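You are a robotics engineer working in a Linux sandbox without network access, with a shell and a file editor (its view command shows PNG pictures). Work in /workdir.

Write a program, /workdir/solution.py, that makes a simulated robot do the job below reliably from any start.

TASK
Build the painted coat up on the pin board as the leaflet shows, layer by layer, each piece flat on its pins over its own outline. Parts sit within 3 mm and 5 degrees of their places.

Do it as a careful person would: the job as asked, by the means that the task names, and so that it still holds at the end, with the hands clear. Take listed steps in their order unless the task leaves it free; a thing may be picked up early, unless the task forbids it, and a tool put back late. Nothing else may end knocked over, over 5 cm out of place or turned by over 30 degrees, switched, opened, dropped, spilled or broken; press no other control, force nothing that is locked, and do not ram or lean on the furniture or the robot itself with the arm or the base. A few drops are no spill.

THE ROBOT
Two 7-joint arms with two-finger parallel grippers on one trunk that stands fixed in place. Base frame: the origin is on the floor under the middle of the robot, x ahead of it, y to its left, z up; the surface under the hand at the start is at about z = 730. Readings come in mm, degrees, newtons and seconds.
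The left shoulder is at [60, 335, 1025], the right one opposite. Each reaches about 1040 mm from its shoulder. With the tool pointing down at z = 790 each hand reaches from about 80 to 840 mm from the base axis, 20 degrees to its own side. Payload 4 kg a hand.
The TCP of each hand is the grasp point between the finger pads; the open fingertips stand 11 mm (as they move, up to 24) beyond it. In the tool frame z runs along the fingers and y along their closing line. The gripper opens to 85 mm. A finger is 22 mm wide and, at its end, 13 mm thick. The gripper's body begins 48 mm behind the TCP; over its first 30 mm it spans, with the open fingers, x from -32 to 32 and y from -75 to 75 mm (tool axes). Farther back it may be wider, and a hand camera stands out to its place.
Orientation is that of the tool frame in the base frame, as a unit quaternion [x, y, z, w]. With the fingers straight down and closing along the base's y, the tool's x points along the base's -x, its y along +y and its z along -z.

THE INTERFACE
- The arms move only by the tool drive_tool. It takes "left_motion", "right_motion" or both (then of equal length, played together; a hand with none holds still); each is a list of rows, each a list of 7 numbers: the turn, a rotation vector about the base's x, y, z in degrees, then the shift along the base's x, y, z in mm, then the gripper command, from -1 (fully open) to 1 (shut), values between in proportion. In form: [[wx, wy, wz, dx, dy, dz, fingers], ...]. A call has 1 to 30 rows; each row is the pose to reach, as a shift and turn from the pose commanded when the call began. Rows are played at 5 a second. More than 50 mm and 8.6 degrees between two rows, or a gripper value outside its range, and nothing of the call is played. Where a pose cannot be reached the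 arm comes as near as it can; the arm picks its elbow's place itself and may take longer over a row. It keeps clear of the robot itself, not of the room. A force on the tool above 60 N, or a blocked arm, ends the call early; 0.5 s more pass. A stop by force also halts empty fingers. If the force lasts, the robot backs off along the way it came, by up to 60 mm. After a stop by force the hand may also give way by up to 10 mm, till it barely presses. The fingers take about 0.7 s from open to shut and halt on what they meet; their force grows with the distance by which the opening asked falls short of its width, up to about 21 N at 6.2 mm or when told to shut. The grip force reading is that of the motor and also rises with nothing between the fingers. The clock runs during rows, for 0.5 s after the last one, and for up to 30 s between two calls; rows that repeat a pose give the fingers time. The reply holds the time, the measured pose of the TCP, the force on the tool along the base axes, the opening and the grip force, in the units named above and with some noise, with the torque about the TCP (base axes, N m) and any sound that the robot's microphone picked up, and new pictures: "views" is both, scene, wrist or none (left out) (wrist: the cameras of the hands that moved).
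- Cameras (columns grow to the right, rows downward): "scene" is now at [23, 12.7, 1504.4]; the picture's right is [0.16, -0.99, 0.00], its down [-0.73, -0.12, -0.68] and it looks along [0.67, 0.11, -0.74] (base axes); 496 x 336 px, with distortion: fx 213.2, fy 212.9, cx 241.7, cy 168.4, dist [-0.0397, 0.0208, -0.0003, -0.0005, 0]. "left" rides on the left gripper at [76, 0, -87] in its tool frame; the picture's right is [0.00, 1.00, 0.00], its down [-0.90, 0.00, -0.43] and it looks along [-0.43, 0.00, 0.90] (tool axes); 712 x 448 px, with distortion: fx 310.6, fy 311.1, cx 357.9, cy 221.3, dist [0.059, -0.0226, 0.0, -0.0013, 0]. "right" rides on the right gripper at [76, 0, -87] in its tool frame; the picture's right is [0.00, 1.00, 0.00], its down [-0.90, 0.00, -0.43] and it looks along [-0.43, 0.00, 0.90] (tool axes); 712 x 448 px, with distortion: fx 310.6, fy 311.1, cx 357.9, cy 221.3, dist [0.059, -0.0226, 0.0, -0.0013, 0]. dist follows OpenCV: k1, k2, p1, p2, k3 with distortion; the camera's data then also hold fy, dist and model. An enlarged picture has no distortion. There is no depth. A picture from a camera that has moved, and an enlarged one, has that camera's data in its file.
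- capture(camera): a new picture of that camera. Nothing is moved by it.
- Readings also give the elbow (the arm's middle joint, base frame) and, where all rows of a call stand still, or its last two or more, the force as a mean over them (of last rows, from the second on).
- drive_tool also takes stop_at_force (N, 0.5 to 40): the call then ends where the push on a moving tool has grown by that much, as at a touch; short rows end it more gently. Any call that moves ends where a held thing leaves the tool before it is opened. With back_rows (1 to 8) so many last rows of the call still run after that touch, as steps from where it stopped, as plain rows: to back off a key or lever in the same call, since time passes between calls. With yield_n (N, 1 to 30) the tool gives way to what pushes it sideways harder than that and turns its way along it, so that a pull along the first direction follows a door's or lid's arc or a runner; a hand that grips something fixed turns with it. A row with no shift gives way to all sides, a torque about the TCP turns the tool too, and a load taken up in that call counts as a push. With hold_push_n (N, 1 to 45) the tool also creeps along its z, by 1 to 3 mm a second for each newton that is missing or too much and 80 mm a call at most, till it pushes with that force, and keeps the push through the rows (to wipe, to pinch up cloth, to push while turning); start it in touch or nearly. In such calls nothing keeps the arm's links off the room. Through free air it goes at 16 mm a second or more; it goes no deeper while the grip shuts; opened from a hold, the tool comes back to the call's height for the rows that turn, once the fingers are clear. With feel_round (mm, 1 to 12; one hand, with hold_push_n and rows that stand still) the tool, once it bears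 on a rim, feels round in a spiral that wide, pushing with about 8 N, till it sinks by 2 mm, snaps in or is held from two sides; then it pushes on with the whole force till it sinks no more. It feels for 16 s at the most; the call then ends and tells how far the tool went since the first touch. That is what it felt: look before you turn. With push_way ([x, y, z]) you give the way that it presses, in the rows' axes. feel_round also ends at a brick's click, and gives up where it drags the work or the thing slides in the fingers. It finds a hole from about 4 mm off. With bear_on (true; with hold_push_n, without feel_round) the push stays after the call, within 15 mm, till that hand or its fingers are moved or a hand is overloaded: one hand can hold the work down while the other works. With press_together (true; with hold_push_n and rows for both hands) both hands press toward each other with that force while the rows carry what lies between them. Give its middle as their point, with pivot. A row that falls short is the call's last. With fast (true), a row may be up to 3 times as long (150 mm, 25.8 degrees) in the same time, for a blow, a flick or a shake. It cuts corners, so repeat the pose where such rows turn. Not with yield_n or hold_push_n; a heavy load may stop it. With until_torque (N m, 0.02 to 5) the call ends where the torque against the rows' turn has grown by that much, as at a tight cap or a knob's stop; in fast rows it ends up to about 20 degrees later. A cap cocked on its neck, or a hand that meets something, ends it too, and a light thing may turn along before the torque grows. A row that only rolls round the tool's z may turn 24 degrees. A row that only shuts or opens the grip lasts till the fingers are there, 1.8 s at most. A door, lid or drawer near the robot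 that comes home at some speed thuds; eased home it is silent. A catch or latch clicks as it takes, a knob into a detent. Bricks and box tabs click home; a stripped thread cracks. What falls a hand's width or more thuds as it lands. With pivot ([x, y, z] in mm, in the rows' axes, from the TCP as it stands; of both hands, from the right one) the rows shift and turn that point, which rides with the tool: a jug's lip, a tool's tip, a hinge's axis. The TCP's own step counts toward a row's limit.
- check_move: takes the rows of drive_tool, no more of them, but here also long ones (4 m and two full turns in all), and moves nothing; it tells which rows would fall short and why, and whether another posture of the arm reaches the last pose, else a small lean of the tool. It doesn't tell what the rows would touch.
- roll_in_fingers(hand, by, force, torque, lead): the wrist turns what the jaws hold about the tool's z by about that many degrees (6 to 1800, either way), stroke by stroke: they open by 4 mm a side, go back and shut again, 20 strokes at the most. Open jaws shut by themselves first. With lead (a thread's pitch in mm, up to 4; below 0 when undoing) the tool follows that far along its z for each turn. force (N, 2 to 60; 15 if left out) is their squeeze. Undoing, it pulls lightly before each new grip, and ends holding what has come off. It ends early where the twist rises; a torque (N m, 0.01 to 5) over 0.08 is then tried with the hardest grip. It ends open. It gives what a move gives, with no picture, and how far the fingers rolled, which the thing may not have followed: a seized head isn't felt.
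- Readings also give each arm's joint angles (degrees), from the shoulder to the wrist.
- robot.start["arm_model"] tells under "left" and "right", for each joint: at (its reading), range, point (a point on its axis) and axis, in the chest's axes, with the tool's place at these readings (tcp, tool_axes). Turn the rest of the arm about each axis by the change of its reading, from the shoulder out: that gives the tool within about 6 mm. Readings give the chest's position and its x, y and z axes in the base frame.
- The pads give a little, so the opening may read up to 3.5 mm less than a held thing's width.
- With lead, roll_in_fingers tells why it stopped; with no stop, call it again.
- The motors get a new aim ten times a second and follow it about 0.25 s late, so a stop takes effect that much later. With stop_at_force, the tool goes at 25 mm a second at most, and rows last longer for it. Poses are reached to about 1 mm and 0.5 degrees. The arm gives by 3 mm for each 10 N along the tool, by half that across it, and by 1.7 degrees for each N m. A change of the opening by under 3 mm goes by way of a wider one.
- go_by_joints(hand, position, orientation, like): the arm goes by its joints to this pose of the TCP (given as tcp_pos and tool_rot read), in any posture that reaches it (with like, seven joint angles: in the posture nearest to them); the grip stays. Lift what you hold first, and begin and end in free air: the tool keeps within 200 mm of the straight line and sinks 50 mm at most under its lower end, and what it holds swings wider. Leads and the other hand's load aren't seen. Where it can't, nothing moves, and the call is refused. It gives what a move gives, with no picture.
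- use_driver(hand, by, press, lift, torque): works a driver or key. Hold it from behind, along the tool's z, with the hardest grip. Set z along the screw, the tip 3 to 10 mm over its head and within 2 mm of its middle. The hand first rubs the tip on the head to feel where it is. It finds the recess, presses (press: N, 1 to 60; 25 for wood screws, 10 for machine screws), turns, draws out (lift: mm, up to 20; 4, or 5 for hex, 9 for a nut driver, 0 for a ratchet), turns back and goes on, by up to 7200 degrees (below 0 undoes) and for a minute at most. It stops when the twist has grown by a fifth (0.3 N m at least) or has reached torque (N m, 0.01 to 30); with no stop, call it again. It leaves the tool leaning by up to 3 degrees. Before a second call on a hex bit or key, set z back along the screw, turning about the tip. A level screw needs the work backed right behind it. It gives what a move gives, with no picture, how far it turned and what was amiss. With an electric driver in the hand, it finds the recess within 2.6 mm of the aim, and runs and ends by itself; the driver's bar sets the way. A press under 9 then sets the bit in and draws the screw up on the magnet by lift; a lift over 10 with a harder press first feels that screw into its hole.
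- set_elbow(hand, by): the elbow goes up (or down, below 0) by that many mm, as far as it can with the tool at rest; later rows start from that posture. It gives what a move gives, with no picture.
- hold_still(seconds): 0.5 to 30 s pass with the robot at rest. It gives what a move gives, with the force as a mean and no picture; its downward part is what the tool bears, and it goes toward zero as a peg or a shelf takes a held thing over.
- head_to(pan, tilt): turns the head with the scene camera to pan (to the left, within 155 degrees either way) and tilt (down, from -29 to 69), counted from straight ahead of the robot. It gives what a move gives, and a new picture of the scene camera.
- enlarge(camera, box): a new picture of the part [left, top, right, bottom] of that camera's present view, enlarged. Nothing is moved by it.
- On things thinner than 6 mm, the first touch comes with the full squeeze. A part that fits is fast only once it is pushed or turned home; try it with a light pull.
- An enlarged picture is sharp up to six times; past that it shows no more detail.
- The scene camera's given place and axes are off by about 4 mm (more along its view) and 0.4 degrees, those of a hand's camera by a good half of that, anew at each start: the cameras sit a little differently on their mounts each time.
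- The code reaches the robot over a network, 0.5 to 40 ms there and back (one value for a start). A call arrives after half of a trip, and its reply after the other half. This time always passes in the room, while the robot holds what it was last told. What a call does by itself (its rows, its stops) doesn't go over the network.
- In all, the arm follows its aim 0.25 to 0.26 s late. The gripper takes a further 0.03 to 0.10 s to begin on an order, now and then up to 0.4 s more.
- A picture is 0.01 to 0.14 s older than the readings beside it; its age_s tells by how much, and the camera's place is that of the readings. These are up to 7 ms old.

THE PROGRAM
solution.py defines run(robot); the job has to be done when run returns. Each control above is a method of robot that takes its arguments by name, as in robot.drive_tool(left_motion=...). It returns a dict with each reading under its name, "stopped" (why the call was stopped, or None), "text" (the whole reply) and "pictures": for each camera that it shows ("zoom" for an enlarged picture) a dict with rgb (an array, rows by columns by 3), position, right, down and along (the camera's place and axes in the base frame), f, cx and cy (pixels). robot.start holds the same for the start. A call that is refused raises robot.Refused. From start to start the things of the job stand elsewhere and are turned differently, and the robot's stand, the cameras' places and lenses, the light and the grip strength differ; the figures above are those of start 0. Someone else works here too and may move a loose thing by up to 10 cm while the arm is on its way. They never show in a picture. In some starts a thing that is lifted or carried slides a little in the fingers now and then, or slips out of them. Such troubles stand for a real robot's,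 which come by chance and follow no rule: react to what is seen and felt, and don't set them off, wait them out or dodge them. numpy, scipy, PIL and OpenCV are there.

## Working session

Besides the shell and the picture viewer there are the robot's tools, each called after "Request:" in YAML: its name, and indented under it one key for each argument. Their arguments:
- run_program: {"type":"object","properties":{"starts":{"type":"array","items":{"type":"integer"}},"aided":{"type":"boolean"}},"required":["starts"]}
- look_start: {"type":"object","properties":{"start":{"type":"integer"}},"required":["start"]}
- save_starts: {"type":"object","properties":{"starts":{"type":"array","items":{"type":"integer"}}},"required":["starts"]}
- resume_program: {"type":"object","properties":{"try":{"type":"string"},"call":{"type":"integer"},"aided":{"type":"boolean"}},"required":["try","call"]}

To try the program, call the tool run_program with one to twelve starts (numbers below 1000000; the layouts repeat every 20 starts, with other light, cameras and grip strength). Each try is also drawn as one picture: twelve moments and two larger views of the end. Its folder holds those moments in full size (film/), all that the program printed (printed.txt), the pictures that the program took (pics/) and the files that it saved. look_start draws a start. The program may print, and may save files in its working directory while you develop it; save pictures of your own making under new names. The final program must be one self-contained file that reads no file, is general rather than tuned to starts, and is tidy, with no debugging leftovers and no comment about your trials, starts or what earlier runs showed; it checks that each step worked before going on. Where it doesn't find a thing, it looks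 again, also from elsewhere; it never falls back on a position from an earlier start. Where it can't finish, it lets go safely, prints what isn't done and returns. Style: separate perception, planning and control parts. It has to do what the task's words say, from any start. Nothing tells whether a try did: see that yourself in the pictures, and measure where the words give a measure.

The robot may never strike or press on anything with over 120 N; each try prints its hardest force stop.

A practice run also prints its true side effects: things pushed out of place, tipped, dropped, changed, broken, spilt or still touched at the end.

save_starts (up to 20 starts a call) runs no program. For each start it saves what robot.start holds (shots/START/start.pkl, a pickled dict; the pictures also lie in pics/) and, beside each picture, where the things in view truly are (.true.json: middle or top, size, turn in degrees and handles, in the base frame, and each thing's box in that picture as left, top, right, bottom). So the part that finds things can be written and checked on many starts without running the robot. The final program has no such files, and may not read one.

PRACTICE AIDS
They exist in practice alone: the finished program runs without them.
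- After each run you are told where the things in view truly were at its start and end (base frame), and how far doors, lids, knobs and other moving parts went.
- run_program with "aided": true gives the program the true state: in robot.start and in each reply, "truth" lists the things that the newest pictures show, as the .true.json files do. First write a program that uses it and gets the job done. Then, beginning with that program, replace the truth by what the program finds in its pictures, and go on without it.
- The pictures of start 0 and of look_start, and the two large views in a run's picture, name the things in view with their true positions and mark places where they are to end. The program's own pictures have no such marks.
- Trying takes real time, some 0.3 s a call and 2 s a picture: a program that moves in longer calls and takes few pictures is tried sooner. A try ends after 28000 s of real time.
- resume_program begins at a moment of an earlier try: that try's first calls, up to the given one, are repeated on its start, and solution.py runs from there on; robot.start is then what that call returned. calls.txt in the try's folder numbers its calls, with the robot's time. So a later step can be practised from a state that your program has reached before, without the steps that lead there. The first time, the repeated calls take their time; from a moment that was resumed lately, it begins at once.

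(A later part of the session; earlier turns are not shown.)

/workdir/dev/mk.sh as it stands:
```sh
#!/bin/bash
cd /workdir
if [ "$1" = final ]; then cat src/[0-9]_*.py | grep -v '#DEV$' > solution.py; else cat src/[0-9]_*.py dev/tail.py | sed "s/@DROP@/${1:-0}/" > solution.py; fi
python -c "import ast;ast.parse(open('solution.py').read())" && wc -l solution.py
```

```bash
cd /workdir && sed -n 420,810p src/4_do.py; cat dev/tail.py; cat dev/lg.sh
```

```text
        fits = []
        for guess in guesses + lying(scene, view, piece, [pose for _, pose in matches])[:3]:
            close = arm.look(around(piece, guess, 30.0))
            fit = self.gauge(close, piece, guess)
            show('lead', close, piece, fit)  #DEV
            if is_genuine(close, piece, fit) and scene.admits(piece, fit.pose):
                fits.append(fit)
        note('scan', spot, [pose[:3, 3].round() for pose in bare])  #DEV
        return ([(piece, fit.pose) for fit in sorted(fits, key=quality, reverse=True)[:2]]
                + [(piece.faces[1], pose) for pose in bare[:3]])

    def leads(self, piece, twist):
        """The faces and poses that a piece may have; it looks ever farther for them."""
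        scene = self.scene
        for face, pose in scene.leads(piece):
            yield face, pose
            yield from self.scan(piece, pose[:3, 3], twist)
        self.survey()
        yield from scene.leads(piece)
        for spot in apply(scene.mat, raised(SEARCH_SPOTS)):
            yield from self.scan(piece, spot, twist)

    def locate(self, piece, twist):
        """Finds and measures a piece and its neighbours; gives the arm that saw it."""
        scene, examined = self.scene, []
        for face, pose in self.leads(piece, twist):
            if face is piece:
                arm = self.confirm(piece, pose, twist)
            elif all(norm(pose[:3, 3] - spot) > 15.0 for spot in examined):
                examined.append(pose[:3, 3])
                arm = self.examine(piece, pose[:3, 3])
            else:
                continue
            if arm:
                for other in neighbours(scene, scene.uppermost(piece)):
                    if other is other.piece:
                        self.measure(arm, other, scene.loose[other])
                return arm
            scene.forget(piece)
        raise Lost("it was not found")

    def in_hand(self, arm):
        """Measures anew how a piece lies in the hand."""
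        load = arm.load
        guess = arm.tool @ load.pose
        view = arm.look(around(load.face, guess, 10.0))
        free = measure_held(view, load.face, guess, arm.tool)
        if free.quality < SURE and load.face in self.brushwork:
            free = max(free, measure_brushwork(view, load.face, self.brushwork[load.face], guess),
                       key=quality)
        fit = steadied(view, load.face, free, arm.tool @ load.anchor)
        show('in_hand', view, load.face, fit, difference(fit.pose, guess), arm.opening, 'SLID' * (fit is free))  #DEV
        if fit.quality < 0.4:
            raise Trouble("it was not seen in the hand")
        load.pose = inv(arm.tool) @ fit.pose
        if fit is free:
            load.anchor = load.pose

    def on_pins(self, arm):
        """Measures anew how a piece lies in the hand, given that it is on its pins."""
        load, piece = arm.load, arm.load.face
        place = self.scene.place(piece)
        view = arm.look(around(piece, arm.tool @ load.pose, 10.0))
        fit = measure_pinned([view], piece, place)
        show('on_pins', view, piece, fit, difference(fit.pose, place))  #DEV
        if fit.quality > 0.5:
            load.pose = load.anchor = inv(arm.tool) @ fit.pose

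    def board_view(self, side, twist, points):
        """A close view of some points of the board, in the board's frame."""
        scene = self.scene
        arm = self.visit(scene.board[:3, 3], twist, side)
        if arm is None:
            raise Trouble("there is no place to look at the board from")
        self.sight_board(arm)
        view = arm.look(apply(scene.board, points))
        view.pose = inv(scene.board) @ view.pose
        return view

    def inspect(self, side, piece):
        """Measures how a piece sits on its pins, from more sides if it doesn't look to be home."""
        scene, views = self.scene, []
        for twist in (None, 90.0, 270.0, 180.0):
            views.append(self.board_view(side, twist, around(piece, piece.place, 12.0)))
            for upper in scene.over(piece):
                views[-1].hide_piece(upper, upper.place)
            fit = max((measure_placed(some, piece) for some in (views, views[-1:])),
                      key=lambda fit: fit.quality > 0.5)
            show('placed', views[-1], piece, fit, difference(fit.pose, piece.place), distance(piece, fit.pose, piece.place))  #DEV
            if fit.quality > 0.5 and (is_home(piece, inv(piece.place) @ fit.pose) or len(views) > 2):
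                scene.loose[piece] = scene.board @ fit.pose
                return
        scene.forget(piece)
        raise Trouble("it was not seen on its pins")

    def review(self):
        """Looks the coat over, and counts as loose what isn't seen in its place."""
        scene = self.scene
        views = [self.board_view(None, twist, raised(BOARD, 20.0)) for twist in (90.0, 180.0, 270.0)]
        for piece in sorted(scene.built, key=PIECES.index, reverse=True):
            fit = measure_placed(views, piece)
            for view in views: show('review', view, piece, fit, distance(piece, fit.pose, piece.place))  #DEV
            if fit.quality < 0.4 or not is_home(piece, inv(piece.place) @ fit.pose):
                scene.built.remove(piece)
                scene.loose[piece] = scene.board @ fit.pose
            for view in views:
                view.hide_piece(piece, fit.pose)
        return True


class Builder:
    """Brings the pieces to their places."""

    def __init__(self, robot):
        self.lookout = Lookout(robot)
        self.scene, self.arms = self.lookout.scene, self.lookout.arms
        self.tried = defaultdict(list)
        self.twists = defaultdict(lambda: cycle((180.0, 90.0, 270.0)))
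        self.disturbed = False  # whether something was taken off the coat since it was looked over

    def pick(self, face, grasp):
        """Takes a loose piece, and gives the arm that holds it."""
        scene, arm = self.scene, self.lookout.use(grasp.side)
        note('grasp', grasp.side, grasp.width, grasp.play, grasp.cost, stance(grasp.side, scene.loose[face] @ grasp.tool), stance(grasp.side, scene.place(face.piece) @ grasp.tool))  #DEV
        arm.asked = grasp.width + 2 * grasp.play
        expected = scene.loose[face]
        self.tried[face].append(grasp.tool)
        arm.hover(scene, shift(z=20.0) @ expected @ grasp.tool)
        if face is face.piece and (not self.lookout.measure(arm, face, expected)
                                   or distance(face, scene.loose[face], expected) > 6.0):
            raise Trouble("it was not where it had been seen")
        self.disturbed |= scene.on_board(face)
        goal = scene.loose[face] @ grasp.tool
        above = shift(z=face.thickness + 5.0) @ goal
        if not arm.glide(above, 4.0, guard=5.0):
            raise Trouble("the hand met something above it")
        arm.settle(above)
        if not arm.glide(goal, 1.5, guard=4.0) and gap(goal, arm.tool) > 3.0:
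            raise Trouble("a finger met something beside it")
        note('   at grasp', difference(goal, arm.tool), arm.opening)  #DEV
        arm.grip(grasp.width - 10.0)
        note('   gripped', grasp.width, arm.opening)  #DEV
        arm.load = Load(face, grasp.width, inv(arm.tool) @ scene.loose[face])
        try:
            if not arm.holds() or arm.opening > grasp.width + 2.5:
                raise Trouble("the fingers missed it")
            if face is face.piece:
                self.lookout.in_hand(arm)
        except Trouble:
            arm.release(grasp.play + 1.0)
            raise
        escape = plan_escape(scene, face)
        del scene.loose[face]
        if escape[:2, 3].any():
            note('   escape', escape[:2, 3])  #DEV
            arm.glide(shift(z=0.5) @ escape @ arm.tool, 2.0, guard=3.0)
        arm.rise(scene)
        return arm

    def lay_down(self, arm):
        """Puts what a hand holds on a free part of the mat, painted side up."""
        scene, piece = self.scene, arm.load.face.piece
        plan = plan_rest(scene, arm.side, arm.load)
        if plan is None:
            raise Trouble("there is no room to lay it down")
        spot, goal, away = plan
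        note('lay_down', spot[:3, 3], stance(arm.side, goal), 'slant', np.degrees(np.arccos(np.clip(((goal @ arm.load.pose)[:3, :3] @ arm.load.face.body[:3, 2])[2], -1, 1))), 'drop', apply(goal @ arm.load.pose, arm.load.face.corners)[:, 2].min() - spot[2, 3])  #DEV
        arm.hover(scene, goal)
        arm.glide(shift(z=0.5) @ goal, 4.0, guard=4.0)
        scene.loose[piece] = spot @ shift(z=THICKNESS)
        arm.release(WIDE_PLAY)
        arm.glide(away, 6.0)
        arm.rise(scene)

    def offset(self, arm):
        """A held piece's pose, counted from its place."""
        return inv(self.scene.place(arm.load.face)) @ arm.tool @ arm.load.pose

    def over(self, arm, height=0.0, move=np.eye(4)):
        """The tool pose that holds a piece over its place."""
        return self.scene.place(arm.load.face) @ move @ shift(z=height) @ inv(arm.load.pose)

    def sight(self, arm):
        self.lookout.in_hand(arm)
        self.lookout.sight_board(arm)

    def probe(self, arm, entry):
        """Moves a piece about on the tips of its pins; tells whether it sank past them."""
        piece = arm.load.face
        for moves in plan_probes(piece, entry):
            arm.press([self.over(arm, move=move) for move in moves], LIGHT_PUSH)
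            note('      probe', difference(self.offset(arm), np.eye(4)))  #DEV
            if next_entry(piece, self.offset(arm)) < entry:
                arm.press([arm.tool], LIGHT_PUSH)
                arm.sink(LIGHT_PUSH)
                return True
        return False

    def thread(self, arm):
        """Brings a held piece onto all of its pins."""
        load, piece = arm.load, arm.load.face
        entry = piece.entries.max()
        arm.hover(self.scene, self.over(arm))
        self.sight(arm)
        arm.glide(lifted(self.scene, self.over(arm), arm.cargo()))
        if not arm.glide(self.over(arm, entry + 3.0), 3.0, guard=5.0):
            raise Trouble("it met something above its pins")
        for _ in range(4):
            self.sight(arm)
            arm.settle(self.over(arm, entry + 2.5), piece.radius)
            note('   ready', entry, hole_error(piece, self.offset(arm)))  #DEV
            arm.sink(LIGHT_PUSH)
            while entry := next_entry(piece, self.offset(arm)):
                note('   STALL', piece.name, _, entry, hole_heights(piece, self.offset(arm)).max())  #DEV
                if not self.probe(arm, entry):
                    break
            else:
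                return
            error = hole_heights(piece, self.offset(arm)).max() - (entry - 0.4)
            if abs(error) < 2.5:
                load.anchor = inv(arm.tool) @ shift(z=-error) @ arm.tool @ load.pose
            arm.glide(self.over(arm, entry + 2.5), 1.0)
        raise Trouble("it would not go on its pins")

    def seat(self, arm):
        """Eases a threaded piece down to the layer below, and lets go."""
        piece = arm.load.face
        for _ in range(2):
            note('   DOWN', piece.name, _, difference(self.offset(arm), np.eye(4)))  #DEV
            if hole_heights(piece, self.offset(arm)).max() < 1.5:
                break
            self.lookout.on_pins(arm)
            arm.press([self.over(arm, move=shift(*0.6 * spot)) for spot in CIRCLE], FIRM_PUSH)
            arm.sink(FIRM_PUSH)
        arm.release(RELEASE_PLAY)
        self.scene.loose[piece] = self.scene.place(piece)
        arm.rise(self.scene)

    def press_home(self, piece):
        """Pushes a piece onto its pins and down with shut fingers; tells whether it felt to be home."""
        scene, offset = self.scene, self.scene.offset(piece)
        middle = np.average(piece.holes, axis=0, weights=np.maximum(hole_heights(piece, offset), 2.0))
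        for lift in (1.0, PIN_TIP + 0.8):  # beside the pins if there is room, else on their tips
            poses = [pose @ shift(z=lift) for pose in (scene.loose[piece], scene.place(piece))]
            if push := plan_push(scene, piece, poses, middle):
                break
        else:
            raise Trouble("there is no room to press it down")
        arm, home = self.bear_on(push), push.tools[-1]
        if entry := next_entry(piece, offset):
            top = arm.tool[2, 3]
            for moves in [[np.eye(4)] * 4, *plan_probes(piece, entry)]:
                arm.press([poses[1] @ move @ inv(poses[1]) @ home for move in moves], LIGHT_PUSH)
                note('      slide', difference(arm.tool, home))  #DEV
                if arm.tool[2, 3] < top - 2.5:
                    break
            arm.sink(FIRM_PUSH)
        height = arm.tool[2, 3] - home[2, 3]
        note('   pressed', height + 1)  #DEV
        arm.rise(scene)
        return height < 0.5

    def drag(self, face, push):
        """Slides a piece along under shut fingers."""
        note('drag', push.side, difference(push.tools[-1], push.tools[0]))  #DEV
        arm = self.bear_on(push)
        arm.press(push.tools[1:], FIRM_PUSH)
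        self.scene.loose[face] = push.tools[-1] @ inv(push.tools[0]) @ self.scene.loose[face]
        arm.rise(self.scene)

    def bear_on(self, push):
        arm = self.lookout.use(push.side)
        arm.asked = 0.0
        arm.hover(self.scene, push.tools[0])
        arm.glide(shift(z=5.0) @ push.tools[0], 4.0, guard=4.0)
        arm.sink(FIRM_PUSH)
        return arm

    def move_aside(self, face):
        """Brings a piece, or else one that is in its way, to where it is easier to take."""
        for other in [face, *neighbours(self.scene, face)]:
            if grasp := plan_grasp(self.scene, other, SHOULDERS, None, self.tried[other]):
                return self.lay_down(self.pick(other, grasp))
            if push := plan_drag(self.scene, other):
                return self.drag(other, push)
        raise Trouble("there is no room to take it")

    def advance(self, piece):
        """Takes a piece a step further; tells whether it is in its place."""
        scene = self.scene
        if scene.over(piece):
            return self.finish(None, piece)
        arm = self.lookout.locate(piece, next(self.twists[piece]))
        if piece not in scene.loose:
            self.move_aside(scene.uppermost(piece))
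            return False
        if not is_threaded(piece, scene.offset(piece)):
            grasp = (plan_grasp(scene, piece, [arm.side], scene.place(piece), self.tried[piece])
                     or plan_grasp(scene, piece, SHOULDERS, scene.place(piece), self.tried[piece]))
            if grasp is None:
                self.move_aside(piece)
                return False
            arm = self.pick(piece, grasp)
            self.thread(arm)
            self.seat(arm)
        return self.finish(arm.side, piece)

    def finish(self, side, piece):
        """Checks a piece on its pins and presses it home if need be; tells whether it sits."""
        scene, slack = self.scene, SEATED
        for _ in range(3):
            self.lookout.inspect(side, piece)
            if is_home(piece, scene.offset(piece), slack):
                del scene.loose[piece]
                scene.built.append(piece)
                return True
            if hole_error(piece, scene.offset(piece)) > 10.0:
                break
            if self.press_home(piece):
                slack = 4.0  # touch tells heights better than a picture does
        return False

    def recover(self):
        """Brings both hands up, empty."""
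        scene = self.scene
        for arm in self.arms.values():
            if arm.load and not arm.holds():
                face, pose, arm.load = arm.load.face, arm.tool @ arm.load.pose, None
                scene.loose[face] = scene.resting(face, pose, (0.0, 0.0, -1.0))
            if not arm.parked:
                arm.rise(scene)
        if self.lookout.board_lost and scene.mat is not None:
            self.lookout.survey()
        for arm in self.arms.values():
            if arm.load:
                self.lay_down(arm)

    def withdraw(self):
        self.lookout.use(None)
        return True

    def persist(self, name, step, attempts):
        """Repeats a step, each time with free hands, until it tells that it is done."""
        searches = 0
        for _ in range(attempts):
            note('=====', name, _)  #DEV
            try:
                self.recover()
                if step():
                    return True
            except Exception as trouble:  # whatever went wrong, the next attempt looks anew
                print(f"{name}: {trouble}")
                note('TROUBLE', name, trouble, '' if isinstance(trouble, Trouble) else traceback.format_exc())  #DEV
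                searches += isinstance(trouble, Lost)
            if searches == SEARCHES:
                break
        return False

    def build(self, piece, attempts):
        return self.persist(piece.name, partial(self.advance, piece), attempts)

    def mend(self):
        """Looks the coat over and brings back what has left its place."""
        built, self.disturbed = list(self.scene.built), False
        if not self.persist("look-over", self.lookout.review, SEARCHES):
            print("The coat could not be looked over.")
        for piece in self.scene.wanting():
            if piece in built:
                self.build(piece, SEARCHES)

    def work(self):
        scene = self.scene
        if self.persist("board", self.lookout.prepare, SEARCHES):
            for piece in PIECES:
                if not self.build(piece, ATTEMPTS):
                    break
                if self.disturbed or piece is PIECES[-1]:
                    self.mend()
        self.persist("hands", self.withdraw, SEARCHES)
        if scene.wanting():
            print("Not done:", ", ".join(piece.name for piece in scene.wanting()))
        else:
            print("The coat is built.")


def run(robot):
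    Builder(robot).work()


# ---- development only ----
import pickle, time, traceback
np.set_printoptions(precision=2, suppress=True, linewidth=220)
import sys
REC = []; VIEWS = []
COUNT = [0]
LOG = []
def note(*a):
    if not LOG: LOG.append(open('log.txt', 'w', buffering=1))
    print('[%d]' % len(REC), *[round(float(x), 2) if isinstance(x, (float, np.floating)) else x for x in a], file=LOG[0])
def show(tag, view, piece, fit, *a):
    COUNT[0] += 1
    note('  ', tag, '#%d' % COUNT[0], (piece.piece.name + (['', ' BACK'] + [' EDGE%d' % k for k in range(9)])[piece.piece.faces.index(piece)]) if piece else '', 'q %.2f seen %.2f' % (fit.quality, fit.seen), fit.pose[:3, 3], 'tilt %.1f' % tilt(fit.pose), *a)
    L = sys._getframe(1).f_locals
    VIEWS.append(dict(n=COUNT[0], tag=tag, pic=view.pic, pose=view.pose, tint=np.log(view.rgb[0, 0] + 4.) - view.logs[0, 0], hidden=cv2.imencode('.png', np.uint8(view.hidden > 1e5))[1], piece=piece and piece.piece.name, face=piece and piece.piece.faces.index(piece), fit=fit.pose, q=fit.quality, guess=L.get('guess', L.get('place'))))
    im = view.rgb.copy(); im[view.hidden > 1e5] = im[view.hidden > 1e5] * 0.6
    P = fit.pose @ piece.body if piece else fit.pose; O = BOARD_OUTLINE if not piece else piece.outline if piece is piece.piece else piece.piece.silhouette
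    for u in view.pixels(apply(P, np.concatenate([e.seen_from(apply(inv(P), view.pose[:3, 3]))[0] for e in O]))):
        if abs(u).max() < 5000: cv2.circle(im, (int(round(u[0] * 4)), int(round(u[1] * 4))), 4, (0, 0, 255), -1, cv2.LINE_AA, 2)
    cv2.imwrite('v%03d_%s.jpg' % (COUNT[0], tag), im[..., ::-1])
class Rec:
    def __init__(s, r): s.r = r; s.start = r.start; s.Refused = r.Refused
    def __getattr__(s, n):
        def f(**k):
            rep = getattr(s.r, n)(**k); e = dict(rep)
            e['pictures'] = {c: dict(p, rgb=cv2.imencode('.png', p['rgb'], [cv2.IMWRITE_PNG_COMPRESSION, 1])[1]) for c, p in (rep.get('pictures') or {}).items()}
            REC.append((n, k, e))
            for l in rep['text'].split('\n'):
                if 'reach' in l or 'sound' in l.lower() or 'heard' in l.lower(): note('   TEXT', l[:200])
            return rep
        return f
_run = run
def run(robot):
    t0 = time.process_time()
    try: _run(Rec(robot))
    except Exception: print(traceback.format_exc())
    print('calls', len(REC), 'pictures', sum(bool(e['pictures']) for _, _, e in REC), 'cpu', round(time.process_time() - t0), 't', [e['t'] for _, _, e in REC if 't' in e][-1:])
    pickle.dump(VIEWS, open('views.pkl', 'wb'))
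    pickle.dump((dict(robot.start), REC), open('rec.pkl', 'wb'))

DROP = @DROP@
if DROP:
    _thread = Builder.thread; _done = defaultdict(int); ATTEMPTS += 4
    def thread(self, arm):
        piece = arm.load.face
        if _done[piece] < (1 if DROP == 1 else DROP.get(piece.name, 0)):
            _done[piece] += 1; rng = np.random.default_rng(int(abs(arm.tool[0, 3]) * 100))
            tools = plan_route(self.scene, arm.side, arm.stance(), lifted(self.scene, self.over(arm), arm.cargo()), arm.cargo())
            far = rng.uniform(0, 170); k = min(i for i, t in enumerate(tools) if norm(t[:2, 3] - tools[-1][:2, 3]) <= far)
            arm.aim = arm.tool
            if k > 1: arm.drive(tools[:max(k - 4, 1)])
            rest = (tools + tools[-1:] * 8)[max(k - 4, 1):][:12]
            g = lambda w: 1 - 2 * w / 85
            rows = [[*np.roll(difference(t, arm.aim), 3).tolist(), g(arm.load.width + 5) if 2 <= i < 7 else g(arm.asked)] for i, t in enumerate(rest)]
            e = arm.robot.drive_tool(**{arm.side + '_motion': rows}); arm.read(e); arm.aim = arm.tool if e['stopped'] else rest[-1]
            arm.load = None; arm.grip(arm.asked)
            note('DROPPED', piece.name, far)
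            raise Trouble('dropped for a test')
        _thread(self, arm)
    Builder.thread = thread
#!/bin/bash
# summary of logs
for d in /workdir/runs/$1*; do echo "## $(basename $d)"; grep -E "${2:-TROUBLE|STALL|SLID|stopped|TEXT}" $d/log.txt | cut -c1-${3:-170}; done
```

```bash
cd /workdir && cp -r src bak/src_025 && dev/mk.sh "{'collar':3,'belt':3,'belt ties':3}" && ls runs | tail -12 && nproc
```

```text
2242 solution.py
023_start20
023_start22
023_start23
023_start24
023_start25
023_start37
024_start27
024_start28
024_start29
024_start31
024_start32
024_start37
2
```

Request:
run_program:
  starts: [37,27,28,29,31,32]
  aided: true

```text
start 37: the program ran to its end; ended at 1682 s after 764 calls; force stops 0; side effects: none; picture: runs/025_start37/film.png
truly, at the start (base frame, mm): left olive sleeve middle [402.0, 338.0, 741.0], turned -39.0 degrees; right olive sleeve middle [370.0, 207.0, 742.0], turned -90.0 degrees; olive underlayer middle [370.0, 121.0, 742.0], turned -90.0 degrees; chestnut checked skirt panel middle [429.0, -160.0, 742.0], turned -76.0 degrees; brown checked skirt panel middle [330.0, -232.0, 742.0], turned -90.0 degrees; chestnut bodice middle [419.0, -350.0, 742.0], turned 106.0 degrees; violet collar middle [437.0, -249.0, 742.0], turned 21.0 degrees; cream belt ties middle [242.0, -341.0, 742.0], turned 158.0 degrees; cream belt middle [499.0, -383.0, 737.0], turned 9.0 degrees; pin board middle [380.0, -20.0, 763.0], turned -90.0 degrees; coat work mat middle [390.0, -20.0, 734.0], turned -90.0 degrees; coat leaflet middle [706.0, -105.0, 863.0], turned -97.0 degrees
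truly, at the end (base frame, mm): left olive sleeve middle [401.0, 22.0, 754.0], turned -90.0 degrees; right olive sleeve middle [400.0, -63.0, 754.0], turned -90.0 degrees; olive underlayer middle [384.0, -18.0, 763.0], turned -90.0 degrees; chestnut checked skirt panel middle [347.0, 4.0, 772.0], turned -90.0 degrees; brown checked skirt panel middle [347.0, -41.0, 772.0], turned -90.0 degrees; chestnut bodice middle [421.0, -18.0, 772.0], turned -90.0 degrees; violet collar middle [467.0, -28.0, 772.0], turned -90.0 degrees; cream belt ties middle [353.0, -7.0, 781.0], turned -90.0 degrees; cream belt middle [405.0, -20.0, 781.0], turned -89.0 degrees; pan tray leaflet middle [756.0, 690.0, 1123.0], turned 90.0 degrees
collar: dropped for a test
collar: dropped for a test
collar: dropped for a test
belt: dropped for a test
belt: dropped for a test
belt: dropped for a test
belt ties: dropped for a test
belt ties: dropped for a test
belt ties: dropped for a test
The coat is built.
calls 764 pictures 260 cpu 345 t [1681.8]

start 27: the program ran to its end; ended at 1629 s after 821 calls; force stops 0; side effects: none; picture: runs/025_start27/film.png
truly, at the start (base frame, mm): left olive sleeve middle [455.0, 336.0, 742.0], turned -32.0 degrees; right olive sleeve middle [430.0, 204.0, 742.0], turned 94.0 degrees; olive underlayer middle [470.0, 121.0, 742.0], turned -90.0 degrees; chestnut checked skirt panel middle [461.0, -213.0, 742.0], turned 103.0 degrees; brown checked skirt panel middle [442.0, -292.0, 742.0], turned 93.0 degrees; chestnut bodice middle [670.0, -287.0, 741.0], turned -151.0 degrees; violet collar middle [330.0, -71.0, 742.0], turned -61.0 degrees; cream belt ties middle [516.0, -435.0, 734.0], turned 116.0 degrees; cream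 belt middle [337.0, -303.0, 742.0], turned -68.0 degrees; pin board middle [480.0, -20.0, 763.0], turned -90.0 degrees; coat work mat middle [490.0, -20.0, 734.0], turned -90.0 degrees; coat leaflet middle [789.0, 18.0, 863.0], turned -88.0 degrees
truly, at the end (base frame, mm): left olive sleeve middle [502.0, 23.0, 754.0], turned -90.0 degrees; right olive sleeve middle [502.0, -64.0, 754.0], turned -90.0 degrees; olive underlayer middle [484.0, -18.0, 763.0], turned -90.0 degrees; chestnut checked skirt panel middle [447.0, 4.0, 772.0], turned -90.0 degrees; brown checked skirt panel middle [447.0, -41.0, 772.0], turned -90.0 degrees; chestnut bodice middle [521.0, -18.0, 772.0], turned -90.0 degrees; violet collar middle [568.0, -27.0, 772.0], turned -90.0 degrees; cream belt ties middle [454.0, -7.0, 781.0], turned -90.0 degrees; cream belt middle [505.0, -20.0, 781.0], turned -89.0 degrees
collar: dropped for a test
collar: dropped for a test
collar: dropped for a test
belt: dropped for a test
belt: dropped for a test
belt: dropped for a test
belt ties: dropped for a test
belt ties: dropped for a test
belt ties: dropped for a test
The coat is built.
calls 821 pictures 287 cpu 359 t [1628.9]

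start 28: the program ran to its end; ended at 1991 s after 870 calls; force stops 0; side effects: none; picture: runs/025_start28/film.png
truly, at the start (base frame, mm): left olive sleeve middle [415.0, 232.0, 742.0], turned 11.0 degrees; right olive sleeve middle [420.0, 107.0, 742.0], turned -90.0 degrees; olive underlayer middle [420.0, 21.0, 742.0], turned -90.0 degrees; chestnut checked skirt panel middle [469.0, -295.0, 742.0], turned -120.0 degrees; brown checked skirt panel middle [563.0, -416.0, 742.0], turned 68.0 degrees; chestnut bodice middle [579.0, -197.0, 742.0], turned -90.0 degrees; violet collar middle [373.0, -346.0, 742.0], turned -106.0 degrees; cream belt ties middle [362.0, -477.0, 741.0], turned -41.0 degrees; cream belt middle [329.0, -254.0, 742.0], turned -68.0 degrees; pin board middle [430.0, -120.0, 763.0], turned -90.0 degrees; coat work mat middle [440.0, -120.0, 734.0], turned -90.0 degrees; coat leaflet middle [749.0, -124.0, 863.0], turned -98.0 degrees
truly, at the end (base frame, mm): left olive sleeve middle [452.0, -77.0, 754.0], turned -90.0 degrees; right olive sleeve middle [452.0, -163.0, 754.0], turned -90.0 degrees; olive underlayer middle [434.0, -118.0, 763.0], turned -90.0 degrees; chestnut checked skirt panel middle [397.0, -96.0, 772.0], turned -90.0 degrees; brown checked skirt panel middle [397.0, -141.0, 772.0], turned -90.0 degrees; chestnut bodice middle [471.0, -118.0, 772.0], turned -90.0 degrees; violet collar middle [518.0, -128.0, 772.0], turned -90.0 degrees; cream belt ties middle [404.0, -108.0, 781.0], turned -87.0 degrees; cream belt middle [456.0, -119.0, 781.0], turned -90.0 degrees; pan tray leaflet middle [806.0, 590.0, 1123.0], turned 90.0 degrees
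collar: dropped for a test
collar: the fingers missed it
collar: dropped for a test
collar: dropped for a test
belt: dropped for a test
belt: dropped for a test
belt: dropped for a test
belt: it met something above its pins
belt ties: dropped for a test
belt ties: dropped for a test
belt ties: dropped for a test
The coat is built.
calls 870 pictures 293 cpu 448 t [1991.0]

start 29: the program ran to its end; ended at 2865 s after 1142 calls; force stops 0; side effects: none; picture: runs/025_start29/film.png
truly, at the start (base frame, mm): left olive sleeve middle [331.0, 455.0, 740.0], turned -54.0 degrees; right olive sleeve middle [370.0, 307.0, 742.0], turned -90.0 degrees; olive underlayer middle [370.0, 221.0, 742.0], turned -90.0 degrees; chestnut checked skirt panel middle [330.0, -55.0, 742.0], turned -90.0 degrees; brown checked skirt panel middle [330.0, -132.0, 742.0], turned -90.0 degrees; chestnut bodice middle [545.0, -182.0, 742.0], turned 16.0 degrees; violet collar middle [504.0, -87.0, 742.0], turned -114.0 degrees; cream belt ties middle [462.0, -324.0, 734.0], turned -155.0 degrees; cream belt middle [353.0, -264.0, 742.0], turned -35.0 degrees; coat leaflet middle [709.0, 165.0, 863.0], turned -98.0 degrees; pin board middle [380.0, 80.0, 763.0], turned -90.0 degrees; coat work mat middle [390.0, 80.0, 734.0], turned -90.0 degrees
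truly, at the end (base frame, mm): left olive sleeve middle [402.0, 122.0, 754.0], turned -90.0 degrees; right olive sleeve middle [402.0, 36.0, 754.0], turned -91.0 degrees; olive underlayer middle [384.0, 82.0, 763.0], turned -90.0 degrees; chestnut checked skirt panel middle [347.0, 104.0, 772.0], turned -90.0 degrees; brown checked skirt panel middle [347.0, 59.0, 772.0], turned -90.0 degrees; chestnut bodice middle [421.0, 81.0, 772.0], turned -90.0 degrees; violet collar middle [467.0, 72.0, 772.0], turned -90.0 degrees; cream belt ties middle [381.0, 207.0, 780.0], turned 91.0 degrees; cream belt middle [406.0, 80.0, 781.0], turned -90.0 degrees
collar: dropped for a test
collar: dropped for a test
collar: dropped for a test
belt: dropped for a test
belt: dropped for a test
belt: dropped for a test
belt ties: dropped for a test
belt ties: dropped for a test
belt ties: it was not found
belt ties: it was not found
belt ties: it was not found
belt ties: it was not found
Not done: belt ties
calls 1142 pictures 406 cpu 631 t [2864.8]

start 31: the program ran to its end; ended at 1432 s after 685 calls; force stops 0; side effects: none; picture: runs/025_start31/film.png
truly, at the start (base frame, mm): left olive sleeve middle [445.0, 220.0, 742.0], turned 14.0 degrees; right olive sleeve middle [470.0, 107.0, 742.0], turned -90.0 degrees; olive underlayer middle [470.0, 21.0, 742.0], turned -90.0 degrees; chestnut checked skirt panel middle [430.0, -255.0, 742.0], turned -90.0 degrees; brown checked skirt panel middle [507.0, -426.0, 742.0], turned -16.0 degrees; chestnut bodice middle [610.0, -349.0, 742.0], turned -132.0 degrees; violet collar middle [644.0, -250.0, 742.0], turned -95.0 degrees; cream belt ties middle [424.0, -484.0, 741.0], turned 4.0 degrees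; cream belt middle [352.0, -420.0, 742.0], turned 54.0 degrees; pin board middle [480.0, -120.0, 763.0], turned -90.0 degrees; coat work mat middle [490.0, -120.0, 734.0], turned -90.0 degrees
truly, at the end (base frame, mm): left olive sleeve middle [502.0, -78.0, 754.0], turned -90.0 degrees; right olive sleeve middle [502.0, -164.0, 754.0], turned -90.0 degrees; olive underlayer middle [484.0, -118.0, 763.0], turned -90.0 degrees; chestnut checked skirt panel middle [447.0, -96.0, 772.0], turned -90.0 degrees; brown checked skirt panel middle [447.0, -141.0, 772.0], turned -90.0 degrees; chestnut bodice middle [520.0, -118.0, 772.0], turned -90.0 degrees; violet collar middle [568.0, -128.0, 772.0], turned -90.0 degrees; cream belt ties middle [454.0, -107.0, 781.0], turned -91.0 degrees; cream belt middle [505.0, -120.0, 781.0], turned -90.0 degrees
right sleeve: the fingers missed it
collar: dropped for a test
collar: row 1 steps farther than a row can; nothing moved
collar: dropped for a test
belt: dropped for a test
belt: dropped for a test
belt: dropped for a test
belt: it slipped out of the fingers
belt: it slipped out of the fingers
belt ties: dropped for a test
belt ties: dropped for a test
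belt ties: dropped for a test
The coat is built.
calls 684 pictures 239 cpu 272 t [1432.0]

start 32: the program ran to its end; ended at 2917 s after 1154 calls; force stops 0; side effects: none; picture: runs/025_start32/film.png
truly, at the start (base frame, mm): left olive sleeve middle [436.0, 317.0, 742.0], turned -171.0 degrees; right olive sleeve middle [470.0, 207.0, 742.0], turned -90.0 degrees; olive underlayer middle [470.0, 121.0, 742.0], turned -90.0 degrees; chestnut checked skirt panel middle [623.0, -389.0, 738.0], turned 95.0 degrees; brown checked skirt panel middle [446.0, -154.0, 742.0], turned 93.0 degrees; chestnut bodice middle [624.0, -174.0, 742.0], turned 97.0 degrees; violet collar middle [609.0, 91.0, 742.0], turned -149.0 degrees; cream belt ties middle [379.0, -376.0, 740.0], turned -113.0 degrees; cream belt middle [529.0, -269.0, 742.0], turned -77.0 degrees; pin board middle [480.0, -20.0, 763.0], turned -90.0 degrees; coat work mat middle [490.0, -20.0, 734.0], turned -90.0 degrees; coat leaflet middle [809.0, 24.0, 863.0], turned -79.0 degrees
truly, at the end (base frame, mm): left olive sleeve middle [501.0, 23.0, 754.0], turned -90.0 degrees; right olive sleeve middle [501.0, -63.0, 754.0], turned -90.0 degrees; olive underlayer middle [483.0, -18.0, 763.0], turned -90.0 degrees; chestnut checked skirt panel middle [446.0, 5.0, 772.0], turned -90.0 degrees; brown checked skirt panel middle [446.0, -41.0, 772.0], turned -89.0 degrees; chestnut bodice middle [520.0, -18.0, 772.0], turned -90.0 degrees; violet collar middle [567.0, -28.0, 772.0], turned -90.0 degrees; cream belt ties middle [405.0, 104.0, 780.0], turned 91.0 degrees; cream belt middle [505.0, -19.0, 781.0], turned -90.0 degrees
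left sleeve: it slipped out of the fingers
collar: it slipped out of the fingers
collar: dropped for a test
collar: dropped for a test
collar: dropped for a test
belt: dropped for a test
belt: dropped for a test
belt: dropped for a test
belt ties: dropped for a test
belt ties: dropped for a test
belt ties: dropped for a test
belt ties: it was not found
belt ties: it was not found
belt ties: it was not found
belt ties: it was not found
Not done: belt ties
calls 1154 pictures 421 cpu 731 t [2917.5]
```

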